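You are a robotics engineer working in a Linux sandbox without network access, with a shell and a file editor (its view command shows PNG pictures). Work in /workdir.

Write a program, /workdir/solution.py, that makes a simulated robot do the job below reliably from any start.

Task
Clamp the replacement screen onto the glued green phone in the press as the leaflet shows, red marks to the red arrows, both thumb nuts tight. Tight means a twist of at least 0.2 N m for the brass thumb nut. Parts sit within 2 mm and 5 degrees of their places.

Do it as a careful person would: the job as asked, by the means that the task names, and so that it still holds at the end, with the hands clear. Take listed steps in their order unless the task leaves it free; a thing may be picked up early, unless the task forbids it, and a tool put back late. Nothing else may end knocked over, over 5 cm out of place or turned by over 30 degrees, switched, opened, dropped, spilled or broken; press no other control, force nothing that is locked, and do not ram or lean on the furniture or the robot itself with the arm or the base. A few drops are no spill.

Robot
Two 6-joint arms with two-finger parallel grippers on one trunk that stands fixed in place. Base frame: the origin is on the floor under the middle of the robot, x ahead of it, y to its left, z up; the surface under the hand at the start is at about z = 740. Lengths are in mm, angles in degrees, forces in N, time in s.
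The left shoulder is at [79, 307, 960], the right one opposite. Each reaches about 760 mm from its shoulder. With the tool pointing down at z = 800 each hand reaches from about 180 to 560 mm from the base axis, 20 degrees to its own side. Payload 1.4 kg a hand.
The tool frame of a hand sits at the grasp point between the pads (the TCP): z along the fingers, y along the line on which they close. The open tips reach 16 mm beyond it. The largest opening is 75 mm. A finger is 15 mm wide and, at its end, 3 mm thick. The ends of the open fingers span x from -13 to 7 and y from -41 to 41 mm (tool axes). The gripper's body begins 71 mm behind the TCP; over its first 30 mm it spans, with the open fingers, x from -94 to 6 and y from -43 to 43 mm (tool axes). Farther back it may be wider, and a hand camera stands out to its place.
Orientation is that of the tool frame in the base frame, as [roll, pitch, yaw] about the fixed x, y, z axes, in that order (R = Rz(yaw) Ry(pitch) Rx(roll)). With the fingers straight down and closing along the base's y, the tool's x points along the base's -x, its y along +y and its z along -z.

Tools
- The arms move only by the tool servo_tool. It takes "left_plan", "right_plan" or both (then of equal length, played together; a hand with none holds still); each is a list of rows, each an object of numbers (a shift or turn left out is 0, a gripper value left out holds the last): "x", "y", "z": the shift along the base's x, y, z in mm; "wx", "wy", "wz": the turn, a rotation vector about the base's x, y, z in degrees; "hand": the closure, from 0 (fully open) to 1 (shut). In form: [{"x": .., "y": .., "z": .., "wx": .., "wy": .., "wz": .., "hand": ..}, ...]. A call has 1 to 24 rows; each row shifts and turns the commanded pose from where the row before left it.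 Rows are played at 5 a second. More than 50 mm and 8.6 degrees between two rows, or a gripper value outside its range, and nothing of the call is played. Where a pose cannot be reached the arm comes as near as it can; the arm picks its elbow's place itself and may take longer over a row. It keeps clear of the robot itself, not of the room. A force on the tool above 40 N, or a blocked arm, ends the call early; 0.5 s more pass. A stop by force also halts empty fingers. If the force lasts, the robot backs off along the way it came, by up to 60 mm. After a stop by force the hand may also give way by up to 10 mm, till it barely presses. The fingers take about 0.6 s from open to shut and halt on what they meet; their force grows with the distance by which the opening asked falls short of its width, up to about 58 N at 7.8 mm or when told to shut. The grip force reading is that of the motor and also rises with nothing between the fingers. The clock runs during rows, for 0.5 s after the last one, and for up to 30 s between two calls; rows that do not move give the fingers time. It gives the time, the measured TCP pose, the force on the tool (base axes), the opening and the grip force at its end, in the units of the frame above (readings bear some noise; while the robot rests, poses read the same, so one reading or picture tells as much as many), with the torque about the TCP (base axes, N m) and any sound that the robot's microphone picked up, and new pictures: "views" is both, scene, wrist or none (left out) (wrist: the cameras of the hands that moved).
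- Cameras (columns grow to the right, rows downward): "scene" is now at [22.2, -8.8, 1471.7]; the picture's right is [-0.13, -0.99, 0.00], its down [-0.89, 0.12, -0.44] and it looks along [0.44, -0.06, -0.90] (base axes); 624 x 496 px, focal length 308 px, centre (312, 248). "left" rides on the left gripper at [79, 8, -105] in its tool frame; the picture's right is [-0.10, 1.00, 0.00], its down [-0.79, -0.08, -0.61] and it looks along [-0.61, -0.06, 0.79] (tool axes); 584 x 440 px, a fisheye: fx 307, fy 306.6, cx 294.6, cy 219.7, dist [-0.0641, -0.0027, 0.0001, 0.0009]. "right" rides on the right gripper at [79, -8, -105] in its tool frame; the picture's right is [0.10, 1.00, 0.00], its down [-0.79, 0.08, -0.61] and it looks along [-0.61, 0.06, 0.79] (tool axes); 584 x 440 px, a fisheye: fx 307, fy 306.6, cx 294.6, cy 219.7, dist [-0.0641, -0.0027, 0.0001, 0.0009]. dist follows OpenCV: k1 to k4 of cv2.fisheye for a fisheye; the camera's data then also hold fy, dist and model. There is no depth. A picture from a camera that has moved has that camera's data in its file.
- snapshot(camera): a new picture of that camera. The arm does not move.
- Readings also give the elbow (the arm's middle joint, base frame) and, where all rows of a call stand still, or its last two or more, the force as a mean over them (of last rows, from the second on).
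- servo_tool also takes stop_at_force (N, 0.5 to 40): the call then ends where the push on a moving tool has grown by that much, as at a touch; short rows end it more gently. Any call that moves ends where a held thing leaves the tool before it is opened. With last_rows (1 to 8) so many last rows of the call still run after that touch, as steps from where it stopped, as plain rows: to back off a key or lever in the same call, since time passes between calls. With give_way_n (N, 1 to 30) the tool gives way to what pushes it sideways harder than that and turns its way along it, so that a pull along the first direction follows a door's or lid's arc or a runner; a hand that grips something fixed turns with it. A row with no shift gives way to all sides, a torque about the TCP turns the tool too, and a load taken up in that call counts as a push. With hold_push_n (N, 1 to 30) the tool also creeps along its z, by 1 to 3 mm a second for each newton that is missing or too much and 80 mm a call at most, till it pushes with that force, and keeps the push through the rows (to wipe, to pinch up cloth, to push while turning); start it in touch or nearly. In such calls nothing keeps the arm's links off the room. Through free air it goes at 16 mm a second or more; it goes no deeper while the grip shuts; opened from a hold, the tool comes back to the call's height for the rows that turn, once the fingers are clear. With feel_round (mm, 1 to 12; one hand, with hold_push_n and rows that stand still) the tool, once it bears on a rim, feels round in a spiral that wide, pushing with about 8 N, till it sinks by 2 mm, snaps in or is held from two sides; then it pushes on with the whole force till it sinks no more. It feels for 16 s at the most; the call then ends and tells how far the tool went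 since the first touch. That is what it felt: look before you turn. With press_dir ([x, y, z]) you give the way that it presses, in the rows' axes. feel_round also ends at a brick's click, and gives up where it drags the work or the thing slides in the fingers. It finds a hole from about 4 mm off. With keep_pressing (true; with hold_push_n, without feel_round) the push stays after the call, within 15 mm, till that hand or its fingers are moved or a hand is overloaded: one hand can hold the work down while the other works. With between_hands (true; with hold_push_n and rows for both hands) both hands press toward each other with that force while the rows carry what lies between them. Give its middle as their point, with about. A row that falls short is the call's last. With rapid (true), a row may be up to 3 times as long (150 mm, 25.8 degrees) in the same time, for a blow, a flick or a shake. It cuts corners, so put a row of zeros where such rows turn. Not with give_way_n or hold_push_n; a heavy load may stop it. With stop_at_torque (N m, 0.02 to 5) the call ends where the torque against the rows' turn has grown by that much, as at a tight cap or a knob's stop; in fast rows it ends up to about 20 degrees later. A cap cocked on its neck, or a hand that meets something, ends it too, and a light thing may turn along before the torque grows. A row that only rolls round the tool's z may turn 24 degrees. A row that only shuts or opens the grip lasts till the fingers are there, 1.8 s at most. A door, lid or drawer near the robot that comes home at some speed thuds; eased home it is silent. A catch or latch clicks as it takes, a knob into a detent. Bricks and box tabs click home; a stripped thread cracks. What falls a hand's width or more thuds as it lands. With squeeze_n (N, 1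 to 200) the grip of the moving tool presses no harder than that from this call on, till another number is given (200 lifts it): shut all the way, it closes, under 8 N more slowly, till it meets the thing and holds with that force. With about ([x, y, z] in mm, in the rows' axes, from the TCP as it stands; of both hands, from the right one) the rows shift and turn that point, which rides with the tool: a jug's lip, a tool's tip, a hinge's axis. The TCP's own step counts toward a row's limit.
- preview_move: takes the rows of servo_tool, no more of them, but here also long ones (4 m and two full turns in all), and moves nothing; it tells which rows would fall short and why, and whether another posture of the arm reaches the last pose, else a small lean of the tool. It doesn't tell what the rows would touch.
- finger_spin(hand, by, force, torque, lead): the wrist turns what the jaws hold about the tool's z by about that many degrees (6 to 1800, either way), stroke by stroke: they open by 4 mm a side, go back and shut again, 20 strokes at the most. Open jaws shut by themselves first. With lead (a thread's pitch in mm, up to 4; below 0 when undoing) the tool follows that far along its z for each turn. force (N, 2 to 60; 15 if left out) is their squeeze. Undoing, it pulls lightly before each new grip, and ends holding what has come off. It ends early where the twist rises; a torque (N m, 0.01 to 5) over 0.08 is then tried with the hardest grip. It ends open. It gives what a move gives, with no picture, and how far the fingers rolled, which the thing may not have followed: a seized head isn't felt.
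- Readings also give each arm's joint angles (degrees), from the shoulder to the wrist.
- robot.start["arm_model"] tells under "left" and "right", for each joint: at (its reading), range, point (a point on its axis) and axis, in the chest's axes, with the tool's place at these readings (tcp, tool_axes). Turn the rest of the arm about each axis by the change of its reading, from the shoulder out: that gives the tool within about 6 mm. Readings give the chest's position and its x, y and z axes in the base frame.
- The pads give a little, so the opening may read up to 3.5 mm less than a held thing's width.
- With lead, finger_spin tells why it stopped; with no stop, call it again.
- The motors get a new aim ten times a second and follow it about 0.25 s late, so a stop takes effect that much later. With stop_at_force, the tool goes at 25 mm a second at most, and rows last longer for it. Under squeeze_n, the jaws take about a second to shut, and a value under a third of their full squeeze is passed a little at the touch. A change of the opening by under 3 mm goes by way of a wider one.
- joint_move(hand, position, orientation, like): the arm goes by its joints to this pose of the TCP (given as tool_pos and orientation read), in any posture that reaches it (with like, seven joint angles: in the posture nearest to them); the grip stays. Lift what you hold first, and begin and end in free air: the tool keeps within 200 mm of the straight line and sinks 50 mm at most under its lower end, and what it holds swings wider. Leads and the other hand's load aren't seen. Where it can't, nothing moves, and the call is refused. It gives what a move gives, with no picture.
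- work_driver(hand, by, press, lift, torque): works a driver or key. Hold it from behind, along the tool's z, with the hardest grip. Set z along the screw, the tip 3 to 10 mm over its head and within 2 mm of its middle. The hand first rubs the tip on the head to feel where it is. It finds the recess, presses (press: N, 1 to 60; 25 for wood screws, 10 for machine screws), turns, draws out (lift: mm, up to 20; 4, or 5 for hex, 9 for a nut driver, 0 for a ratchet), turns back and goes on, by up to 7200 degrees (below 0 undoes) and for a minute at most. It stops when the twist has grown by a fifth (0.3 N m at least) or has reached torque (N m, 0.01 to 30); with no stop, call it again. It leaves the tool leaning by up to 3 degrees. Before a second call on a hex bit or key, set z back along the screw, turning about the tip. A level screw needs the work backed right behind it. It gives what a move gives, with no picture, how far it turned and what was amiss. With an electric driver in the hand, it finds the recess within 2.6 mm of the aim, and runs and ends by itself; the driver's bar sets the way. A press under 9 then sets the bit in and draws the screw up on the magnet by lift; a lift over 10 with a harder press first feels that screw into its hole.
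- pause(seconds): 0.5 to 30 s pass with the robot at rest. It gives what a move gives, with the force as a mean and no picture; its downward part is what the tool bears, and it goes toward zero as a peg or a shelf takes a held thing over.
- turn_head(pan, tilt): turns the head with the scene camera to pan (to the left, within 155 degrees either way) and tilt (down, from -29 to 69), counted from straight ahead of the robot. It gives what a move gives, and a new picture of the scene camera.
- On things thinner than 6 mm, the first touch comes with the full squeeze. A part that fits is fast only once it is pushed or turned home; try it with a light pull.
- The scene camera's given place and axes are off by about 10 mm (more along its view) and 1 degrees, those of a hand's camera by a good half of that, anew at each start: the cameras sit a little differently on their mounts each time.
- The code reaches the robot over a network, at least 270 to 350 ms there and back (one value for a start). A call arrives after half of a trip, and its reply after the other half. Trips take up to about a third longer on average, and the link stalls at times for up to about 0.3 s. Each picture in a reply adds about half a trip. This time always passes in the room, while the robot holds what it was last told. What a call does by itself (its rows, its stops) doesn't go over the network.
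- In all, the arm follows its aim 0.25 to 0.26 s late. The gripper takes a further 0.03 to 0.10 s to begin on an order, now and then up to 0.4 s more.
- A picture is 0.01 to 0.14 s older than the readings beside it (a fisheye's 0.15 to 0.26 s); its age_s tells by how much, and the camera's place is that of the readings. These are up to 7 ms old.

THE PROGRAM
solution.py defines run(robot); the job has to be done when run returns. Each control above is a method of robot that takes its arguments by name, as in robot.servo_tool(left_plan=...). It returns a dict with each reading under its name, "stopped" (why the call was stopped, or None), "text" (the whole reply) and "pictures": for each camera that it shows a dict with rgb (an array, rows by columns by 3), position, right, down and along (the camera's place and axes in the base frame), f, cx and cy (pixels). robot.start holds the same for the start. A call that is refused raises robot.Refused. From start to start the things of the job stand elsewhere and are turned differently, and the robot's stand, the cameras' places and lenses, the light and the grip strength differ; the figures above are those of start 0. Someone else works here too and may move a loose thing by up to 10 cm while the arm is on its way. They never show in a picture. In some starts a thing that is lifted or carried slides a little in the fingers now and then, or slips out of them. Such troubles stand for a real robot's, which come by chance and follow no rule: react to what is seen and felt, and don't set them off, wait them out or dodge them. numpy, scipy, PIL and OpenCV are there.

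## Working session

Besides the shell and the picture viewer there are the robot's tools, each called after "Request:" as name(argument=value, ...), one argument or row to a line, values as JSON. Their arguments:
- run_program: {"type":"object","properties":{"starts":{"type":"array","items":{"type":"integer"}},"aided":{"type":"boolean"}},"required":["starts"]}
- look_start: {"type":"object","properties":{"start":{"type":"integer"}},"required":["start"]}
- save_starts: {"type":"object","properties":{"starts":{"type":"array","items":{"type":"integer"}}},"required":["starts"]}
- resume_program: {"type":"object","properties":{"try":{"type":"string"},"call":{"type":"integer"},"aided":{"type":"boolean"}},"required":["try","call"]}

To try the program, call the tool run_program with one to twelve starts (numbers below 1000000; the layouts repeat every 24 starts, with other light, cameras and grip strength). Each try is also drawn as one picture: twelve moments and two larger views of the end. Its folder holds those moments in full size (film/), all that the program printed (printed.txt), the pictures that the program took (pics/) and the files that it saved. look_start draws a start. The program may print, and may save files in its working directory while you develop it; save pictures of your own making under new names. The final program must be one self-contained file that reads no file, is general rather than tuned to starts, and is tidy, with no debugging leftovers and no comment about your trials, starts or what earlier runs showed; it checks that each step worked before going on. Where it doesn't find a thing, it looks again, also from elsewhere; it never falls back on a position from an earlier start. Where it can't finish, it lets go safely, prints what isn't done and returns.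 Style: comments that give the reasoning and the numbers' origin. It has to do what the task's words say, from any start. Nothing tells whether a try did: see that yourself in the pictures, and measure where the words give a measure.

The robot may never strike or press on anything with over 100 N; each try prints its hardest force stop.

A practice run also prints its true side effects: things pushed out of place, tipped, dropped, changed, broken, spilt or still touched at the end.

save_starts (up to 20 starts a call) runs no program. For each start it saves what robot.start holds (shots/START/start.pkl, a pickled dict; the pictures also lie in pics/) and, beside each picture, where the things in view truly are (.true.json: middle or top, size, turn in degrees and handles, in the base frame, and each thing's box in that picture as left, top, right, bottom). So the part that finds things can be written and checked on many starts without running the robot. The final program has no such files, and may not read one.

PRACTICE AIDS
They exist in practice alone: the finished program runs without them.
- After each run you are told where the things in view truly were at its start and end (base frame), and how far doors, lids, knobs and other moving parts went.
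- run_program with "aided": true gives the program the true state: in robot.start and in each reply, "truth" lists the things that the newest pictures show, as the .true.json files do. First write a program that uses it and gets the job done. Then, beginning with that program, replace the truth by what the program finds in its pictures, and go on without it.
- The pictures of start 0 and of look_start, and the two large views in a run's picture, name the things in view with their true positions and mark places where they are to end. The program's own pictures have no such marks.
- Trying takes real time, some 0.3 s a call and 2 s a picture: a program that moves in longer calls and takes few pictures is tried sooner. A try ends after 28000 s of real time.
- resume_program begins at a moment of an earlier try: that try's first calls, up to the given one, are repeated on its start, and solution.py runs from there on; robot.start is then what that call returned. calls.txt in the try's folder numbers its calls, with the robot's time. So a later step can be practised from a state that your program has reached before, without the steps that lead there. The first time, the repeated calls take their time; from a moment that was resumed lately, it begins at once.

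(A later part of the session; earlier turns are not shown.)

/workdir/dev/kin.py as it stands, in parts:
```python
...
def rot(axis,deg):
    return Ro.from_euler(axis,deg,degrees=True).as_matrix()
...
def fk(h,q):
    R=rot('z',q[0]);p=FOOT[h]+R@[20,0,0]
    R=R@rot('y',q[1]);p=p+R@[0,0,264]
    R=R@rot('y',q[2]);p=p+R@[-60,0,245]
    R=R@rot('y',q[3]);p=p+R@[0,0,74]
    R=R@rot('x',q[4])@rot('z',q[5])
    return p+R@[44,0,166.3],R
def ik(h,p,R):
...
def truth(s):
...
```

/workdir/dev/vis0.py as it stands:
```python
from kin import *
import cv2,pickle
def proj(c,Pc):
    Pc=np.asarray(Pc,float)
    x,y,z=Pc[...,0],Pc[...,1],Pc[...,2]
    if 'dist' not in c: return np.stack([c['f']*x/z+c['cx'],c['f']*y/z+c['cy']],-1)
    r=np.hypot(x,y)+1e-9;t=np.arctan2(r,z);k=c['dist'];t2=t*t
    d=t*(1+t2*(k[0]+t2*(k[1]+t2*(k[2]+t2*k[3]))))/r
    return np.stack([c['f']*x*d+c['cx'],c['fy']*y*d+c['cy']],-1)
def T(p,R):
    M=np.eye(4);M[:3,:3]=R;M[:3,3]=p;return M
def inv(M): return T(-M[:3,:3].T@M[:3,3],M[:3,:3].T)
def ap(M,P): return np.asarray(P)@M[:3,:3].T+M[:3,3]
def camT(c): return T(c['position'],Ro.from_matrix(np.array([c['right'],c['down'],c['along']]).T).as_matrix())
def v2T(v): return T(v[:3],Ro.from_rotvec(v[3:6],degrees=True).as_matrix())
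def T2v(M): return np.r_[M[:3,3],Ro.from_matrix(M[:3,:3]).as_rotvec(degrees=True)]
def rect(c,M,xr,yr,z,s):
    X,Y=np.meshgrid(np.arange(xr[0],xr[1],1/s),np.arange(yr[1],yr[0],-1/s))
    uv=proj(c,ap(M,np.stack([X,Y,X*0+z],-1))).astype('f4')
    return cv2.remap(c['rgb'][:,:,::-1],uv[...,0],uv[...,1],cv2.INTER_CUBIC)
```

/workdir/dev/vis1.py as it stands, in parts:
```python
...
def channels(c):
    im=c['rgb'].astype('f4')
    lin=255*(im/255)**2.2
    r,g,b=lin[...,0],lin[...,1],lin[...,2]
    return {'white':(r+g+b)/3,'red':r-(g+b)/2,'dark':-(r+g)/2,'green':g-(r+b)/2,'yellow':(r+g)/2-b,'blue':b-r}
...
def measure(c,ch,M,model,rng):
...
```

```bash
cd /workdir/dev; cat > a6.py <<'E'
from vis1 import *
L=[e for e in pickle.load(open('/workdir/runs/006_start0/log.pkl','rb')) if e['tag']=='fing']
def unproj(c,uv):
    p=(np.asarray(uv,float)-[c['cx'],c['cy']])/[c['f'],c['fy']];d=np.linalg.norm(p,axis=-1,keepdims=True);t=d.copy();k=c['dist']
    for _ in range(8):
        t2=t*t;t=d/(1+t2*(k[0]+t2*(k[1]+t2*(k[2]+t2*k[3]))))
    return np.concatenate([p/d*np.sin(t),np.cos(t)],-1)
for e in L: print(e['h'],e['r'][e['h']+'_gripper_width'],end='; ')
e=L[1];c=e['pics']['right'];mount=inv(T(*e['meas']))@camT(c)@v2T([2.4,3.5,-.5,0,.4,-.26])
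g=c['rgb'][:,:,0]<100
print()
for v in (179,181,184,190,200,210,220,235,250,265,280,295,310,322):
    u=np.where(g[v,60:260])[0]+60
    if not len(u):continue
    o=unproj(c,[u[0]-.5,v])@mount[:3,:3].T;i=unproj(c,[u[np.r_[np.diff(u)>1,True].argmax()]+.5,v])@mount[:3,:3].T;p=mount[:3,3]
    print(v,p+o*(6-p[0])/o[0],p+i*(-37.5-p[1])/i[1])
a=cv2.resize(c['rgb'][165:265,160:260,::-1],(600,600),interpolation=cv2.INTER_CUBIC)
b=cv2.resize(L[7]['pics']['right']['rgb'][170:270,240:340,::-1],(600,600),interpolation=cv2.INTER_CUBIC)
s=cv2.resize(cv2.imread('/workdir/runs/006_start0/pics/029_left.png')[105:235,240:370],(600,600),interpolation=cv2.INTER_CUBIC)
cv2.imwrite('/workdir/view/a.png',((np.hstack([a,b,s])/255)**.6*255).astype('u1'))
E
python3 a6.py
```

```text
left 74.7; right 75.0; left 50.1; right 50.2; left 26.0; right 26.1; left 0.1; right 0.0; 
179 [  6.   -39.7    9.28] [  4.66 -37.5   11.83]
181 [  6.   -40.18   7.45] [  2.57 -37.5   13.52]
184 [  6.   -40.43   4.82] [  1.08 -37.5   13.24]
190 [  6.   -41.38  -0.25] [ -1.91 -37.5   12.65]
200 [  6.   -42.75  -8.06] [ -6.92 -37.5   11.55]
210 [  6.   -44.07 -15.19] [-10.59 -37.5    8.38]
220 [  6.   -46.98 -21.98] [-14.14 -37.5    5.11]
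235 [  6.   -50.79 -31.3 ] [-18.49 -37.5   -0.87]
250 [  6.   -54.51 -39.87] [-22.51 -37.5   -7.  ]
265 [  6.   -57.81 -47.83] [-26.2  -37.5  -13.25]
280 [  6.   -59.99 -55.15] [-29.55 -37.5  -19.62]
295 [  6.   -59.97 -61.59] [-32.57 -37.5  -26.1 ]
310 [  6.   -60.09 -67.71] [-36.91 -37.5  -31.51]
322 [  6.   -60.08 -72.37] [-39.86 -37.5  -36.25]
```

View /workdir/view/a.png

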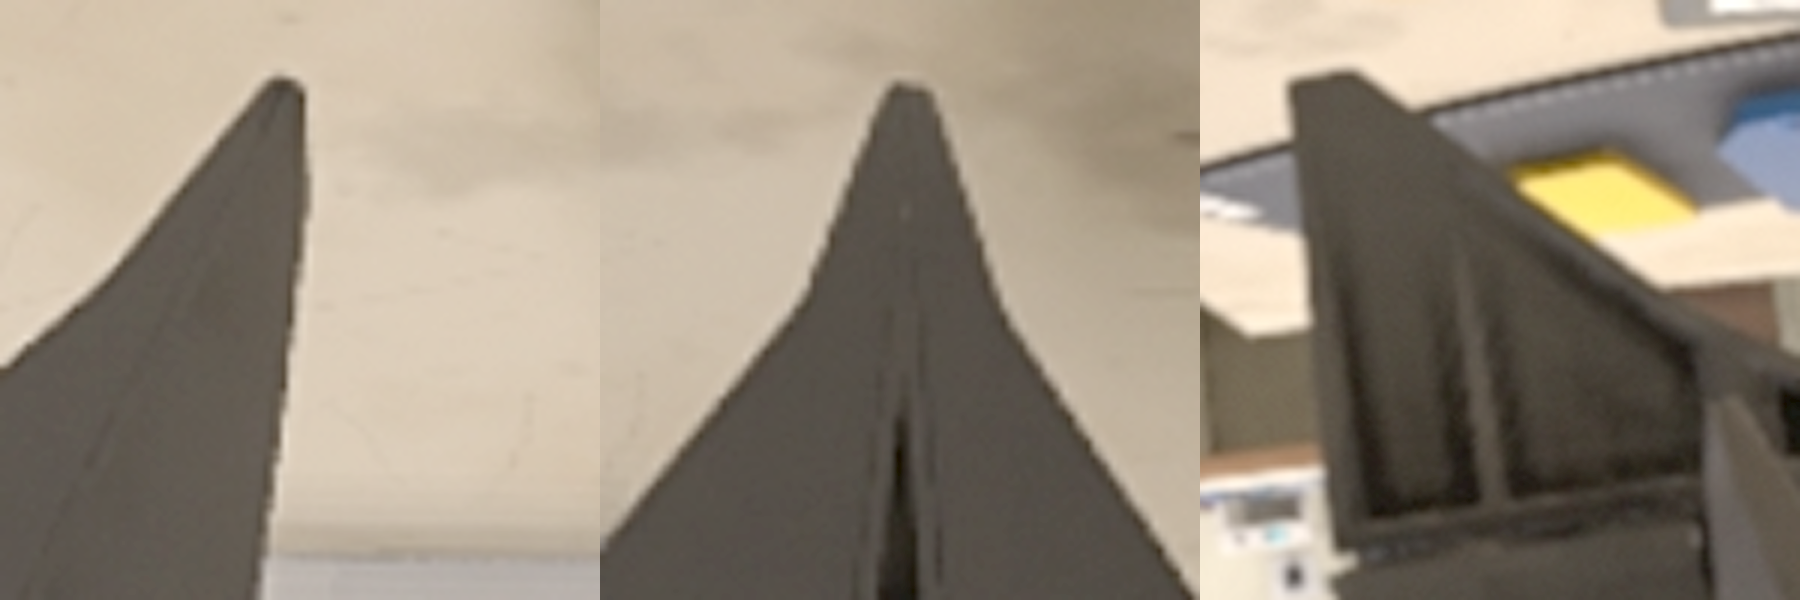

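```bash
cd /workdir/dev; cat > a7.py <<'E'
from vis1 import *
from scipy.sparse import lil_matrix
L=[e for e in pickle.load(open('/workdir/runs/006_start0/log.pkl','rb')) if e['tag']=='fing']
cams=[]
for s in range(24):
    d=pickle.load(open(f'/workdir/shots/{s}/start.pkl','rb'))
    for h in ('left','right'):
        c=d['pictures'][h]
        m=inv(T(d[h+'_tool_pos'],Ro.from_euler('xyz',d[h+'_orientation'],degrees=True).as_matrix()))@camT(c)
        V=[(c,d[h+'_gripper_width'])] if s else [(e['pics'][h],e['r'][h+'_gripper_width']) for e in L if e['h']==h]
        cams.append(dict(s=s,h=h,m=m,V=V,x=np.zeros(6)))
G0=np.array([(6,22.5,-69),(6,22,-52),(6,6.5,-15),(6,2.2,14),(6,0,14),(-6,0,14),(-30,0,-10),(-68,2,-48)],float)
N=[7,14,14,2,4,10,14]
def model(G,w):
    P=[];D=[];inner=[]
    for sg in (1,-1):
        V=(G+[0,w/2,0])*[1,sg,1]
        for i,n in enumerate(N):
            d=V[i+1]-V[i]
            for t in (np.linspace(.1,.9,n) if n>2 else (.4,.6)): P.append(V[i]+t*d);D.append(sg*d/np.linalg.norm(d));inner.append(i>3)
    return np.array(P),np.array(D),np.array(['dark']*len(P)),np.array(inner)
def M(k,x=None): return inv(k['m']@v2T(k['x'] if x is None else x))
G=G0.copy()
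SIG=np.array([4,4,4,.5,.5,.5])
def meas(k,rng):
    k['obs']=[]
    for c,w in k['V']:
        mod=model(G,w);e,n,ok=measure(c,channels(c),M(k),mod[:3],rng)
        if w<45: ok&=~mod[3]
        k['obs'].append((e,n,ok))
def res(k,x,G,PP=None):
    return np.concatenate([((proj(c,ap(M(k,x),(model(G,w)[0] if PP is None else PP[i])[ok]))-e[ok])*n[ok]).sum(1) for i,((c,w),(e,n,ok)) in enumerate(zip(k['V'],k['obs']))])
for k in cams:
    for rng in (25,15,10,6,4):
        meas(k,rng);PP=[model(G,w)[0] for c,w in k['V']]
        k['x']=least_squares(lambda x:np.r_[res(k,x,G,PP),x/SIG*3],k['x'],loss='soft_l1',f_scale=rng/6).x
for rng in (4,3,2,2):
    for k in cams: meas(k,rng)
    def f(v):
        Gv=v[:24].reshape(8,3);P=model(Gv,0)[0];S=np.sign(np.r_[np.ones(len(P)//2),-np.ones(len(P)//2)])[:,None]*[0,.5,0]
        o=[np.r_[res(k,v[24+6*i:30+6*i],Gv,[P+S*w for c,w in k['V']])*(2 if k['s']==0 else 1),v[24+6*i:30+6*i]/SIG*.15] for i,k in enumerate(cams)]
        f.n=[len(a) for a in o]
        return np.concatenate(o+[(Gv-G0).ravel()*.03,Gv[4:6,1]*3])
    v=np.r_[G.ravel(),np.concatenate([k['x'] for k in cams])];r=f(v)
    for it in range(8):
        r=f(v);J=np.zeros((len(r),len(v)));idx=np.r_[0,np.cumsum(f.n)]
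        for j in range(24): d=v*0;d[j]=1e-4;J[:,j]=(f(v+d)-r)/1e-4
        for j in range(6):
            d=v*0;d[24+j::6]=1e-4;g=(f(v+d)-r)/1e-4
            for i in range(len(cams)):J[idx[i]:idx[i+1],24+6*i+j]=g[idx[i]:idx[i+1]]
        w=1/(1+(r/(rng/6))**2);v=v-np.linalg.solve(J.T@(J*w[:,None]),J.T@(w*r))
    G=v[:24].reshape(8,3)
    for i,k in enumerate(cams):k['x']=v[24+6*i:30+6*i]
    print(np.median(abs(r)))
print(G.round(2).tolist())
X=np.array([k['x'] for k in cams]);print(X[:4],X[::2].mean(0),X[1::2].mean(0),X.std(0),abs(X).max(0))
print([ (int((abs(res(k,k['x'],G))<.5).sum())) for k in cams])
k=cams[1];print(res(k,k['x'],G)[:130].round(1))
E
time python3 a7.py
```

```text
0.1772502066349928
0.11878477385565174
0.09284108942291441
0.0941531805653459
[[7.83, 23.4, -75.29], [8.86, 21.29, -51.94], [8.55, 6.34, -15.29], [8.26, 1.74, 12.34], [7.18, -0.75, 12.21], [-3.28, -0.81, 11.95], [-18.25, -0.69, -4.88], [-52.73, 1.82, -43.94]]
[[ 6.54 -1.49 -7.7   0.81  1.02 -0.09]
 [ 3.18  1.32  0.67  0.12  0.06 -0.28]
 [-1.52  3.38  7.02  0.48  0.13 -0.19]
 [-1.96  3.66 -2.44 -0.29 -0.03 -0.09]] [-0.21  0.69  0.03  0.03  0.06  0.  ] [-1.04 -0.16 -0.9  -0.27  0.49 -0.13] [5.05 2.87 7.29 0.87 1.24 0.35] [28.62  7.25 18.92  5.65  8.5   0.87]
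[254, 275, 98, 76, 103, 92, 111, 67, 95, 74, 89, 92, 83, 85, 104, 112, 96, 87, 108, 100, 96, 83, 106, 76, 104, 74, 101, 98, 100, 84, 100, 95, 93, 96, 102, 92, 90, 77, 96, 85, 98, 75, 95, 89, 95, 47, 81, 86]
[-2.7 -1.7 -0.8  0.3 -0.1  0.1 -0.   0.1  0.   0.1 -0.1  0.1  0.1  0.1 -0.  -0.   0.   0.3  0.1 -0.1  0.1  0.2  0.1  0.   0.2 -0.1  0.1  0.2  0.1 -0.   0.1  0.1 -0.
 -0.1 -0.4 -0.2 -0.3  0.   0.   0.2  0.  -0.4 -0.4 -0.4 -0.3 -0.2 -0.1 -0.4  0.1  0.3  0.3  0.1 -0.2 -0.1 -0.  -0.3 -0.3 -0.1  0.5  0.7  0.4  0.6  0.5  0.8  0.4  0.3
  0.2  0.5  0.3  0.4  0.3  0.3  0.1  0.2  0.2  0.1  0.2  0.2  0.1  0.2  0.1  0.1  0.2  0.1  0.1  0.2  0.1  0.   0.1 -0.2 -0.3  0.  -0.2  0.1 -0.4  0.1 -0.3 -0.2 -0.1
 -0.5 -0.1 -0.3 -0.  -0.3 -0.1 -0.2 -0.4 -0.1  0.1  0.2 -0.4 -0.2 -0.1 -0.  -1.4 -0.5 -0.5 -0.5 -0.4 -0.4 -0.3 -0.4 -0.3 -0.3 -0.4 -0.5 -0.4 -0.4 -0.5 -0.3]
real	0m14.627s
user	0m16.824s
sys	0m1.541s
```

```bash
cd /workdir/dev; sed -i "s/for e in L if e\['h'\]==h\]/for e in L[:6] if e['h']==h]/; s/^G0=.*/G0=np.array([(6,24,-69),(6.5,22.5,-51),(7,7.2,-13.5),(7,2.5,14.6),(5.8,0,14.5),(-5,0,14.3),(-20,0,-3),(-55,2.5,-43)],float)/; s/SIG=np.array.*/SIG=np.array([4,4,4,.2,.2,.2])/; s/SIG\*.15\]/SIG*.5]/; s/Gv\[4:6,1\]\*3/Gv[4:6,1]*float(__import__('sys').argv[1])/; s/^N=.*/N=[5,14,14,2,4,10,14]/; s/(Gv-G0).ravel()\*.03/(Gv-G0).ravel()*.03,(Gv-G0)[[0,7],2]*3/" a7.py; for w in 0.1 100; do python3 a7.py $w | sed -n '4,10p'; done
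```

```text
0.08997746361490527
[[6.27, 24.96, -69.0], [8.53, 23.2, -52.05], [8.54, 7.43, -14.25], [8.56, 2.55, 13.49], [8.01, -0.28, 12.43], [-2.47, -0.23, 12.63], [-15.06, -0.21, -1.24], [-53.2, 2.45, -43.0]]
[[  7.09  -2.26 -10.25   0.74   0.85  -0.11]
 [  3.15   0.55  -1.75   0.02   0.1   -0.24]
 [ -1.25   2.87   5.09   0.5   -0.01  -0.19]
 [ -2.08   3.24  -4.59  -0.24   0.02  -0.05]] [ 0.04  0.08 -2.06  0.03 -0.04 -0.01] [ 0.44 -0.27 -2.88 -0.07  0.15 -0.05] [3.22 3.   8.19 0.29 0.28 0.39] [ 7.23  7.42 21.02  0.74  0.85  1.27]
[278, 279, 99, 84, 104, 109, 111, 75, 105, 50, 90, 99, 93, 84, 109, 114, 98, 87, 107, 105, 89, 80, 112, 81, 105, 76, 96, 96, 100, 86, 109, 95, 97, 99, 113, 94, 99, 73, 104, 79, 105, 78, 104, 91, 106, 97, 89, 84]
0.09104606619707095
[[6.3, 24.94, -69.0], [8.67, 23.1, -52.14], [8.52, 7.46, -14.25], [8.38, 2.65, 13.8], [7.5, -0.0, 13.29], [-2.91, -0.0, 13.38], [-15.2, -0.14, -1.01], [-53.33, 2.48, -43.0]]
[[  6.98  -2.17 -10.35   0.77   0.91  -0.1 ]
 [  3.14   0.63  -1.86   0.05   0.09  -0.27]
 [ -1.14   2.86   5.12   0.5   -0.05  -0.16]
 [ -2.1    3.2   -4.6   -0.26   0.01  -0.08]] [ 0.01  0.07 -2.06  0.03 -0.03  0.01] [ 0.45 -0.28 -2.89 -0.07  0.13 -0.07] [3.21 2.96 8.21 0.29 0.27 0.39] [ 7.29  7.32 21.14  0.77  0.91  1.27]
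[271, 278, 98, 83, 107, 106, 111, 75, 104, 50, 91, 98, 90, 83, 110, 113, 99, 86, 108, 104, 89, 79, 112, 82, 106, 76, 103, 95, 101, 87, 108, 96, 97, 101, 112, 96, 99, 75, 102, 80, 107, 80, 103, 93, 105, 100, 90, 87]
```

```bash
cd /workdir/dev; cat > a8.py <<'E'
from vis1 import *
L=[e for e in pickle.load(open('/workdir/runs/007_start0/log.pkl','rb')) if 'pics' in e]
CAL={'right':([-0.66,0.74,-0.32,0.45,-1.18,-2.06],[2.41,3.47,-0.15,-0.04,0.4,-0.26],-.6),'left':([-0.59,-2.13,2.05,-1.31,-1.31,-0.95],[8.1,-2.69,-7.87,0.79,0.79,-0.1],9)}
o=truth(0)
for e in L:
    h=e['h'];c=e['c']=e['pics'][h];dq,dm,dz=CAL[h]
    e['C']=T([0,0,-dz],np.eye(3))@T(*fk(h,ik(h,*e['meas'])[0]+dq))@inv(T(*e['meas']))@camT(c)@v2T(dm)
    if e['tag'] in ('phone','screen','pad','plate'):
        t=o[e['tag']];e['M']=inv(e['C'])@T([*t['centre'][:2],t['foot_top_z'][1]],rot('z',t['yaw']))
if __name__=='__main__':
    ims=[]
    for i in (1,2,5,6,9,10,13,14):
        e=L[i];im=rect(e['c'],e['M'],(-100,100),(-40,40),0,4.5)
        for x in range(0,900,45): cv2.line(im,(x,0),(x,8),(0,255,0));cv2.line(im,(0,x),(8,x),(0,255,0))
        ims.append(im)
    cv2.imwrite('/workdir/view/a.png',np.vstack([np.hstack(ims[i:i+2]) for i in range(0,8,2)]))
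E
python3 a8.py
```

```text
(no output)
```

View /workdir/view/a.png

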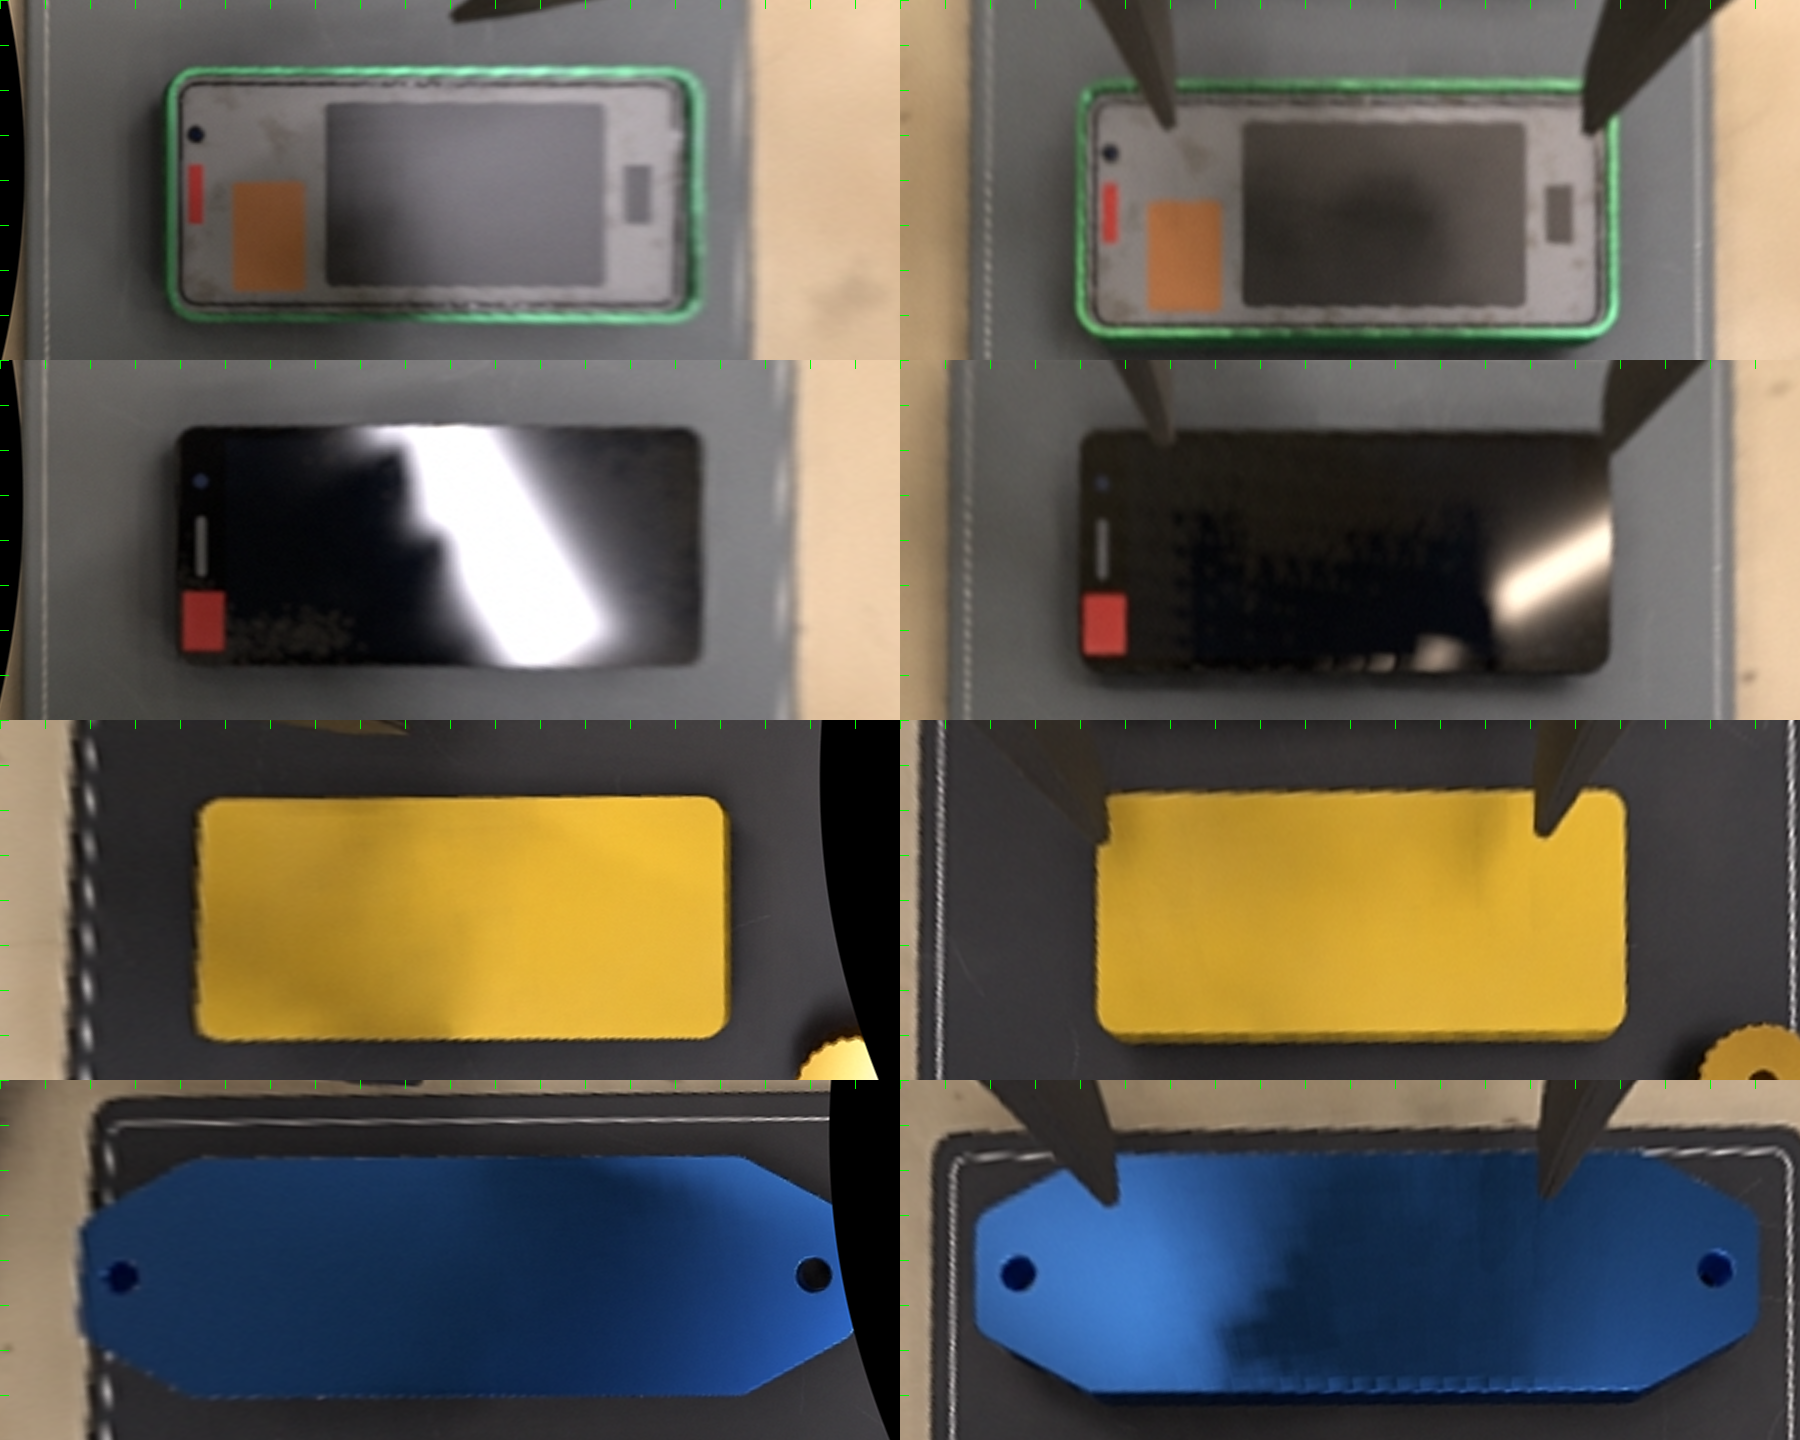

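```bash
mkdir -p /workdir/src; cd /workdir/src; cat > 10_geom.py <<'E'
import cv2
import numpy as np
from scipy.spatial.transform import Rotation


class Trouble(Exception):
    """A step did not work out; the text says what was seen or felt."""


# ---------------------------------------------------------------- poses
# A pose is a 4x4 matrix. A "step" is six numbers: a shift (mm) and a rotation vector (degrees).

def pose(place=(0, 0, 0), axes=np.eye(3)):
    m = np.eye(4)
    m[:3, :3], m[:3, 3] = axes, place
    return m


def shift(x=0.0, y=0.0, z=0.0):
    return pose((x, y, z))


def turn(axis, degrees):
    c, s = np.cos(np.radians(degrees)), np.sin(np.radians(degrees))
    i, j = {'x': (1, 2), 'y': (2, 0), 'z': (0, 1)}[axis]
    m = np.eye(4)
    m[i, i], m[i, j], m[j, i], m[j, j] = c, -s, s, c
    return m


def inv(m):
    return pose(-m[:3, :3].T @ m[:3, 3], m[:3, :3].T)


def carry(m, points):
    return np.asarray(points, float) @ m[:3, :3].T + m[:3, 3]


def from_step(step):
    return pose(step[:3], Rotation.from_rotvec(step[3:], degrees=True).as_matrix())


def to_step(m):
    return np.r_[m[:3, 3], Rotation.from_matrix(m[:3, :3]).as_rotvec(degrees=True)]


def step_map(m):
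    """The matrix that rewrites a small step given in frame m as one in m's parent frame."""
    out = np.kron(np.eye(2), m[:3, :3])
    out[:3, 3:] = np.radians(np.cross(m[:3, 3], m[:3, :3].T).T)
    return out


def yaw_of(m):
    return np.degrees(np.arctan2(m[1, 0], m[0, 0]))


def tilt_of(m):
    return np.degrees(np.arccos(np.clip(m[2, 2], -1, 1)))


def flat(x, y, z, yaw=0.0):
    return shift(x, y, z) @ turn('z', yaw)


def wrap(degrees):
    return (degrees + 180) % 360 - 180


def apart(a, b):
    """Level distance between two poses."""
    return float(np.hypot(*(a[:2, 3] - b[:2, 3])))


E
cat > 20_things.py <<'E'
# ---------------------------------------------------------------- the things
# Sizes were measured in close pictures. Each thing's frame has its origin in the middle of its
# top face and x along its length; the red marks and the red arrows are at the -x end.

TABLE = 740.0           # height of the table, as the robot's description gives it
BOARD_TOP = TABLE + 6   # both boards are 6 mm thick ...
RISER_TOP = TABLE + 13  # ... and carry each part on a block 7 mm high
STUD_X, STUD_TOP = 77.5, 35.0
NUT_RADIUS, NUT_HEIGHT = 13.3, 15.0

# An outline is looked for in the mix of red, green and blue in which its inside is the brighter.
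MIXES = {'light': (.33, .33, .33), 'dark': (-.4, -.4, -.2), 'red': (1, -.5, -.5),
         'green': (-.5, 1, -.5), 'not green': (.5, -1, .5), 'yellow': (.5, .5, -1),
         'blue': (-1, 0, 1), 'not blue': (0, -.5, -.5)}


def box(x0, x1, y0, y1, radius=0.0):
    """Corners of a rectangle, anticlockwise, rounded if a radius is given."""
    r = radius
    middles = [(x1 - r, y1 - r), (x0 + r, y1 - r), (x0 + r, y0 + r), (x1 - r, y0 + r)]
    return np.array([(x + r * np.cos(a), y + r * np.sin(a)) for k, (x, y) in enumerate(middles)
                     for a in np.radians(90 * k + np.linspace(0, 90, 4 if r else 1))])


def circle(x, y, radius, corners=12):
    a = np.linspace(0, 2 * np.pi, corners, endpoint=False)
    return (x, y) + radius / np.cos(np.pi / corners) * np.c_[np.cos(a), np.sin(a)]


def outline(corners, mix, z=0.0, wall=0.0, spacing=3.0):
    """Sample points along a level outline: place, direction, mix, height of the wall below."""
    corners = np.array(corners, float)
    if cv2.contourArea(corners.astype('f4'), True) < 0:
        corners = corners[::-1]
    samples = []
    for a, b in zip(corners, np.roll(corners, -1, 0)):
        length = np.linalg.norm(b - a)
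        count = max(1, int(length / spacing))
        for t in (np.arange(count) + .5) / count:
            samples.append([*(a + t * (b - a)), z, *(b - a) / length, 0, list(MIXES).index(mix), wall])
    return samples


class Shape:
    """What the cameras can see of a thing: its rim, its thickness and its edges."""

    def __init__(self, name, rim, height, samples):
        self.name, self.rim, self.height = name, np.array(rim, float), height
        self.length, self.width = np.ptp(self.rim, axis=0)
        samples = np.array(samples, float)
        self.points, self.along = samples[:, :3], samples[:, 3:6]
        self.mix, self.wall = samples[:, 6].astype(int), samples[:, 7]

    def hull(self):
        top = np.array(outline(self.rim, 'light', spacing=6))[:, :3]
        return np.r_[top, top - (0, 0, self.height)]


def press_shape():
    rim = box(-95, 95, -46, 46, 6)
    edges = outline(rim, 'dark', -.7, 14, 6)
    corner = np.array([(34, 37.5), (68, 37.5), (68, 12.5), (63, 12.5), (63, 30.5), (34, 30.5)])
    for side in (-1, 1):
        edges += outline(corner * (1, side), 'light', 4) + outline(corner * (-1, side), 'light', 4)
        edges += outline([(-91, 28.2 * side), (-91, 39.8 * side), (-78.4, 34 * side)], 'red', .1)
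    return Shape('press', rim, 15, edges)


def phone_shape():
    rim = box(-62, 62, -29.5, 29.5, 7)
    return Shape('phone', rim, 7,
                 outline(rim, 'green', 0, 6) + outline(box(-60, 60, -27.5, 27.5, 5), 'not green')
                 + outline(box(-46.5, -30, -22, 3), 'red', -1) + outline(box(-57, -53.5, -6.5, 6.5), 'red', -1)
                 + outline(box(-25, 39, -21, 21), 'dark', -1) + outline(box(43.5, 49.5, -6.5, 6.5), 'dark', -1))


def screen_shape():
    rim = box(-60, 60, -27.5, 27.5, 5)
    return Shape('screen', rim, 2,
                 outline(rim, 'dark', 0, 2) + outline(box(-59, -49, -24, -10), 'red', spacing=2))


def pad_shape():
    rim = box(-59, 59, -27, 27, 5)
    return Shape('pad', rim, 6, outline(rim, 'yellow', 0, 6))


def plate_shape():
    half = np.array([(61, -27), (87.5, -13), (87.5, 13), (61, 27)])
    rim = np.r_[half, -half]
    holes = [outline(circle(x, 0, 4), 'not blue') for x in (-STUD_X, STUD_X)]
    return Shape('plate', rim, 8, outline(rim, 'blue', 0, 8) + holes[0] + holes[1])


def board_shape(name, length, width):
    rim = box(-length / 2, length / 2, -width / 2, width / 2, 8)
    return Shape(name, rim, 6, outline(rim, 'dark', -.5, 5, 6))


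def finger_shape(opening):
    """The silhouette of both fingers in the tool frame: up the outside, over the tip, down the back."""
    line = np.array([(4.8, 24.9, -67), (7.2, 23.1, -50.1), (7, 7.5, -12.3), (6.9, 2.65, 15.8), (6, 0, 15.3),
                     (-4.4, 0, 15.4), (-16.7, -.1, 1), (-54.8, 2.5, -41)]) + (0, opening / 2, 0)
    samples = []
    for side in (1, -1):
        for a, b, count in zip(line * (1, side, 1), line[1:] * (1, side, 1), (5, 14, 14, 3, 4, 10, 14)):
            for t in np.linspace(0, 1, count + 4)[2:-2]:
                samples.append([*(a + t * (b - a)), *side * (b - a) / np.linalg.norm(b - a),
                                list(MIXES).index('dark'), 0])
    return Shape('fingers', line[:, :2], 0, samples)


PRESS, PHONE, SCREEN, PAD, PLATE = press_shape(), phone_shape(), screen_shape(), pad_shape(), plate_shape()
GREY_BOARD, BLACK_BOARD = board_shape('grey board', 190, 220), board_shape('black board', 220, 260)


E
cat > 30_vision.py <<'E'
# ---------------------------------------------------------------- pictures

class Fit:
    """A thing's pose in a camera's frame, how sure it is, and how well the edges agree."""

    def __init__(self, seen, information, hits, visible):
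        self.seen, self.information, self.hits = seen, information, hits
        self.share = hits / max(visible, 1)


class Picture:
    def __init__(self, shot):
        self.rgb = shot['rgb'].astype('f4')
        axes = np.array([shot['right'], shot['down'], shot['along']]).T
        self.camera = pose(shot['position'], Rotation.from_matrix(axes).as_matrix())
        self.focal = np.array([shot['f'], shot.get('fy', shot['f'])])
        self.centre = np.array([shot['cx'], shot['cy']])
        self.dist = shot.get('dist')
        mixes = np.array(list(MIXES.values()), 'f4')
        self.mixed = [self.rgb @ m for m in mixes]
        # The lens blurs light, not grey values: only with the gamma undone does an edge stay put.
        light = (self.rgb / 255) ** 2.2
        self.mixed_light = [light @ m for m in mixes]
        self.hidden = np.ones(self.rgb.shape[:2], 'u1')
        self.hidden[3:-3, 3:-3] = 0
        if self.dist is not None:       # a fisheye's picture ends 300 px from its centre
            rows, columns = np.indices(self.hidden.shape)
            self.hidden[np.hypot(columns - self.centre[0], rows - self.centre[1]) > 300] = 1

    def pixels(self, points):
        """Where points given in the camera's frame lie in the picture."""
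        if self.dist is None:
            return points[..., :2] / np.maximum(points[..., 2:], 1) * self.focal + self.centre
        radius = np.linalg.norm(points[..., :2], axis=-1, keepdims=True) + 1e-9
        angle = np.arctan2(radius, points[..., 2:])
        bent = angle * np.polyval([*self.dist[::-1], 1], angle ** 2)
        return points[..., :2] / radius * bent * self.focal + self.centre

    @staticmethod
    def sample(image, pixels, how=cv2.INTER_LINEAR):
        return cv2.remap(image, pixels.astype('f4'), None, how, borderMode=cv2.BORDER_REPLICATE)

    def mask(self, covers):
        """The pixels that are lost to the picture's border or to bodies (point clouds) in the way."""
        hidden = np.zeros_like(self.hidden)
        for points in covers:
            cv2.fillConvexPoly(hidden, cv2.convexHull(self.pixels(points).round().astype('i4')), 1)
        return cv2.dilate(hidden, np.ones((5, 5), 'u1')) | self.hidden

    def edges_of(self, shape, seen):
        """A shape's edges for this view: a wall that faces the camera shows its foot as well."""
        foot = shape.points - shape.wall[:, None] * (0, 0, 1)
        facing = ((inv(seen)[:3, 3] - shape.points) * np.cross(shape.along, (0, 0, 1))).sum(1) > 0
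        top_px, normal = self.normals(seen, shape.points, shape.along)
        wall_px = facing * np.abs(((self.pixels(carry(seen, foot)) - top_px) * normal).sum(1))
        # The two edges of a wall under 3 px wide blur into one, about halfway down.
        blurred = (wall_px > 0) & (wall_px < 3)
        top = np.where(blurred[:, None], (shape.points + foot) / 2, shape.points)
        both = wall_px >= 3
        weight = np.where(blurred, 1 / (1 + wall_px ** 2), np.where(both, .5, 1))
        return (np.r_[top, foot[both]], np.r_[shape.along, shape.along[both]],
                np.r_[shape.mix, shape.mix[both]], np.r_[weight, weight[both]])

    def normals(self, seen, points, along):
        px = self.pixels(carry(seen, points))
        d = self.pixels(carry(seen, points + .1 * along)) - px
        return px, d[:, ::-1] * (-1, 1) / (np.linalg.norm(d, axis=1, keepdims=True) + 1e-9)

    def find_edges(self, px, normal, mix, reach):
        """Along each outward normal, the offset (px) of the nearest strong step, and if there is one."""
        ticks = np.arange(-reach - 3, reach + 3.1, .5)
        line = px[:, None] + ticks[None, :, None] * normal[:, None]
        sideways = (normal[:, ::-1] * (-1, 1))[:, None]
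        grey, light = np.zeros((2, len(px), len(ticks)))
        for m in set(mix):
            for aside in (-1, 0, 1):    # three lines side by side average the grain away
                spots = (line + aside * sideways)[mix == m]
                grey[mix == m] += self.sample(self.mixed[m], spots, cv2.INTER_CUBIC) / 3
                light[mix == m] += self.sample(self.mixed_light[m], spots, cv2.INTER_CUBIC)
        fall = grey[:, 4:-8] - grey[:, 8:-4]
        best = np.argmax(fall * np.exp(-.5 * (ticks[6:-6] / reach) ** 2), 1)
        rows = np.arange(len(px))
        near = best[:, None] + 6 + np.arange(-4, 5)
        slope = light[rows[:, None], near - 1] - light[rows[:, None], near + 1]
        slope = np.maximum(slope - .4 * slope.max(1, keepdims=True), 1e-9)
        found = (fall[rows, best] > 4) & (best > 0) & (best < fall.shape[1] - 1)
        return (slope * ticks[near]).sum(1) / slope.sum(1), found

    def fit(self, shape, start, expected, spread, covers=(), reaches=(6, 4, 3, 2, 2)):
        """Draws a shape's edges onto the picture's. spread: covariance of a step from `expected`."""
        hidden, prior, seen = self.mask(covers), np.linalg.inv(spread), start
        for reach in reaches:
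            points, along, mix, weight = self.edges_of(shape, seen)
            px, normal = self.normals(seen, points, along)
            visible = self.sample(hidden, px[None], cv2.INTER_NEAREST)[0] == 0
            offset, found = self.find_edges(px, normal, mix, reach)
            found &= visible
            slopes = np.array([((self.pixels(carry(seen @ from_step(step), points)) - px) * normal).sum(1)
                               for step in np.eye(6) * .01]).T / .01
            strayed, step = to_step(inv(expected) @ seen), np.zeros(6)
            for scale in np.geomspace(reach, reach / 5, 5):     # outliers lose their say by and by
                say = found * weight / (1 + ((offset - slopes @ step) / scale) ** 2)
                information = slopes.T @ (slopes * say[:, None])
                step = np.linalg.solve(information + prior, slopes.T @ (say * offset) - prior @ strayed)
            seen = seen @ from_step(step)
        hit = found & (np.abs(offset - slopes @ step) < .8)
        return Fit(seen, information, weight[hit].sum(), weight[visible].sum())

    def from_above(self, plane, half_x, half_y, cell, covers=()):
        """The picture laid flat on a plane (given in the camera's frame); columns run along its x."""
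        x, y = np.meshgrid(np.arange(-half_x, half_x, cell), np.arange(-half_y, half_y, cell))
        px = self.pixels(carry(plane, np.dstack([x, y, 0 * x])))
        return (self.sample(self.rgb, px, cv2.INTER_CUBIC),
                self.sample(self.mask(covers), px, cv2.INTER_NEAREST) == 0)

    def search(self, shape, plane, reach, yaws, cell, scales=(1,), covers=()):
        """Slides a shape's edges over a plane. Gives the best score (0 to 1) and its pose."""
        size = int(np.linalg.norm(shape.points[:, :2], axis=1).max() * max(scales) / cell) + 2
        half = (np.ceil(np.array(reach) / cell) + size) * cell
        image, visible = self.from_above(plane, *half, cell, covers)
        used, slopes = sorted(set(shape.mix)), []
        for m in used:
            dy, dx = np.gradient(cv2.GaussianBlur(image @ np.array(list(MIXES.values())[m], 'f4'), (0, 0), 1))
            # Above some 3 grey values a cell only the edge's direction counts, so the light doesn't.
            slopes += [(d * visible / np.sqrt(dx ** 2 + dy ** 2 + 9)).astype('f4') for d in (dx, dy)]
        layer = 2 * np.searchsorted(used, shape.mix)
        best = (-1, plane)
        for scale in scales:
            for yaw in yaws:
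                column, row = (carry(turn('z', yaw), shape.points)[:, :2] * scale / cell + size).round().astype(int).T
                inward = carry(turn('z', yaw + 90), shape.along)
                pattern = np.zeros((len(slopes), 2 * size + 1, 2 * size + 1), 'f4')
                np.add.at(pattern, (layer, row, column), inward[:, 0])
                np.add.at(pattern, (layer + 1, row, column), inward[:, 1])
                scores = sum(cv2.matchTemplate(s, p, cv2.TM_CCORR) for s, p in zip(slopes, pattern))
                _, score, _, where = cv2.minMaxLoc(scores / len(layer))
                if score > best[0]:
                    seen = plane @ flat(*((np.array(where) + size) * cell - half), 0, yaw)
                    seen[:3, 3] /= scale        # what looks larger is nearer
                    best = (score, seen)
        return best


E
cd ../dev; cat > lib.py <<'E'
import glob,pickle,json,sys
for f in sorted(glob.glob('/workdir/src/[1-8]*.py')): exec(compile(open(f).read(),f,'exec'))
from kin import truth
np.set_printoptions(precision=2,suppress=True,linewidth=170)
PRESSXY={0:(465,-20),1:(565,-20),2:(465,-120),3:(515,30),4:(565,30),5:(515,30),6:(515,80),7:(465,30),8:(465,-120),9:(615,-120),10:(465,-120),11:(515,-70),12:(515,30),13:(515,80),14:(515,-20),15:(515,-70),16:(515,-20),17:(515,-120),18:(515,-20),19:(515,30),20:(515,30),21:(515,-70),22:(515,-70),23:(565,30)}
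def draw(pic,items,sc=2,crop=None):
    im=cv2.resize(pic.rgb[:,:,::-1].astype('u1'),None,fx=sc,fy=sc,interpolation=cv2.INTER_CUBIC)
    for shape,seen in items:
        for p in pic.pixels(carry(seen,pic.edges_of(shape,seen)[0])):
            cv2.circle(im,tuple(int(v) for v in ((p+.5)*sc-.5)*16),14,(255,0,255),-1,cv2.LINE_AA,4)
    if crop: im=im[crop[1]*sc:crop[3]*sc,crop[0]*sc:crop[2]*sc]
    return im
def tile(ims,cols,name='a'):
    ims=list(ims)
    while len(ims)%cols: ims.append(ims[0]*0)
    cv2.imwrite(f'/workdir/view/{name}.png',np.vstack([np.hstack(ims[i:i+cols]) for i in range(0,len(ims),cols)]))
E
cat > a9.py <<'E'
import a8,time
from lib import *
S=dict(phone=PHONE,screen=SCREEN,pad=PAD,plate=PLATE);ims=[]
for i,e in enumerate(a8.L[:16]):
    t=time.time();pic=Picture(e['c']);sh=S[e['tag']]
    M0=e['M']@from_step([12,-9,4,1,-1,5])
    sc,M=pic.search(sh,M0,(35,35),np.arange(-9,10,3),1.5,(.94,.97,1,1.03,1.06))
    f=pic.fit(sh,M,M,np.diag(np.square([10,10,10,3,3,3])))
    print(e['tag'],round(sc,2),int(f.hits),round(f.share,2),to_step(inv(e['M'])@f.seen),np.sqrt(np.diag(np.linalg.inv(f.information))),round(time.time()-t,2))
    if i%4==1: ims.append(draw(pic,[(sh,f.seen)],3,(180,0,400,290)))
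tile(ims,4)
for s in range(24):
    pic=Picture(pickle.load(open(f'/workdir/shots/{s}/start.pkl','rb'))['pictures']['scene']);o=truth(s);o['press']=dict(centre=PRESSXY[s],yaw=-90);out=[]
    if s not in (3,7,8,9,17,21,22,16):continue
    for n,sh,z in (('press',PRESS,755),('phone',PHONE,760),('screen',SCREEN,755),('pad',PAD,759),('plate',PLATE,761),('grey',GREY_BOARD,746),('black',BLACK_BOARD,746)):
        sc,M=pic.search(sh,inv(pic.camera)@shift(500,0,z),(280,600),np.arange(0,360,5),2.5)
        W=pic.camera@M;out.append(f"{n} {sc:.2f} {W[0,3]-o[n]['centre'][0]:.0f},{W[1,3]-o[n]['centre'][1]:.0f},{wrap(yaw_of(W)-o[n]['yaw']):.0f}")
    print(s,' | '.join(out))
E
time python3 a9.py
```

```text
phone 0.76 276 0.83 [ 1.05 -2.83 -4.78 -0.37  0.52 -0.37] [0.13 0.08 0.29 0.72 0.24 0.09] 0.36
phone 0.66 268 0.78 [ 0.35 -3.26 -4.4  -0.38  0.19 -0.1 ] [0.15 0.08 0.23 0.51 0.18 0.1 ] 0.45
phone 0.69 256 0.74 [ 0.18 -3.33 -4.44  0.19  0.87  0.45] [0.12 0.15 0.23 0.24 0.31 0.2 ] 0.49
phone 0.62 220 0.64 [ 2.67 -2.92 -3.78  1.04 -0.52  0.15] [0.12 0.08 0.28 0.85 0.32 0.1 ] 0.44
screen 0.66 88 0.65 [ 0.73 -1.08 -1.64 -0.41 -1.93 -0.31] [0.17 0.18 0.47 2.15 0.5  0.2 ] 0.24
screen 0.63 85 0.66 [-0.29 -1.45 -2.73  0.08 -0.01 -0.1 ] [0.22 0.11 0.33 0.73 0.26 0.13] 0.24
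screen 0.83 63 0.56 [ 1.34 -8.6   6.74  1.22 -0.89 -0.86] [0.33 0.3  0.47 0.5  0.77 0.52] 0.25
screen 0.86 109 0.8 [ 1.13 -0.5  -0.89 -1.08 -0.48 -0.06] [0.16 0.09 0.47 0.86 0.45 0.13] 0.24
pad 0.99 102 1.0 [ 1.72 -3.98 -1.47 -0.29 -0.48  0.23] [0.24 0.1  0.4  0.98 0.41 0.13] 0.14
pad 0.99 103 0.94 [ 1.13 -4.06 -1.52 -0.63 -0.19  0.26] [0.23 0.1  0.25 0.76 0.23 0.11] 0.13
pad 0.98 101 0.91 [ 2.14 -1.7  -1.24 -1.07 -0.52  0.04] [0.27 0.19 0.28 0.38 0.62 0.4 ] 0.13
pad 0.99 112 1.0 [ 3.55 -3.42 -2.34 -0.46 -0.54  0.1 ] [0.14 0.11 0.34 1.01 0.4  0.12] 0.13
plate 0.95 151 0.99 [ 1.75 -3.24 -1.88  0.1   0.52  0.48] [0.18 0.13 0.33 1.33 0.3  0.09] 0.28
plate 0.89 141 0.97 [ 2.94 -3.89 -1.63 -0.03  0.45  0.28] [0.16 0.11 0.24 0.92 0.19 0.09] 0.29
plate 0.96 127 0.89 [ 2.6  -2.04 -0.77 -1.25 -1.16 -0.38] [0.56 0.18 0.29 0.39 0.58 0.39] 0.29
plate 0.97 147 0.94 [ 3.71 -2.86 -3.37 -1.2  -1.74  0.04] [0.24 0.13 0.34 1.47 0.39 0.09] 0.28
3 press 0.72 5,7,0 | phone 0.40 3,10,2 | screen 0.91 4,14,2 | pad 0.98 -4,4,178 | plate 0.94 -2,4,178 | grey 0.77 -1,13,177 | black 0.91 -6,6,178
7 press 0.70 -15,15,0 | phone 0.48 -15,16,-2 | screen 0.95 -15,18,-2 | pad 0.99 -19,15,179 | plate 0.98 -22,14,179 | grey 0.94 -18,16,178 | black 0.99 -21,15,-1
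8 press 0.65 30,-3,0 | phone 0.41 -24,-11,0 | screen 0.92 -26,-10,0 | pad 0.98 -18,4,-178 | plate 0.86 -20,5,-178 | grey 0.96 -26,-12,-180 | black 0.94 -19,3,-178
9 press 0.70 2,22,0 | phone 0.42 -6,18,3 | screen 0.92 -8,24,-2 | pad 0.99 -0,23,-178 | plate 0.96 3,23,-178 | grey 0.93 -9,21,-177 | black 0.97 1,21,-178
16 press 0.70 -10,3,0 | phone 0.40 -10,2,2 | screen 0.93 -11,4,-3 | pad 0.79 -23,7,179 | plate 0.62 103,345,179 | grey 0.92 -12,1,177 | black 0.72 -19,7,179
17 press 0.55 20,-10,0 | phone 0.44 12,-4,2 | screen 0.89 13,1,2 | pad 0.99 21,-19,-180 | plate 0.89 23,-23,-180 | grey 0.74 9,-2,-178 | black 0.82 27,-15,-180
21 press 0.68 -5,7,0 | phone 0.42 -6,3,2 | screen 0.91 -8,4,2 | pad 0.98 -8,15,-180 | plate 0.90 -11,16,-180 | grey 0.97 -6,3,-178 | black 0.95 -9,18,-180
22 press 0.68 -15,-12,0 | phone 0.43 -16,-17,-1 | screen 0.93 -21,-15,-1 | pad 0.82 -19,-5,-179 | plate 0.63 -94,907,86 | grey 0.98 -21,-16,179 | black 0.69 -18,-4,-179
real	0m57.108s
user	0m56.720s
sys	0m0.415s
```

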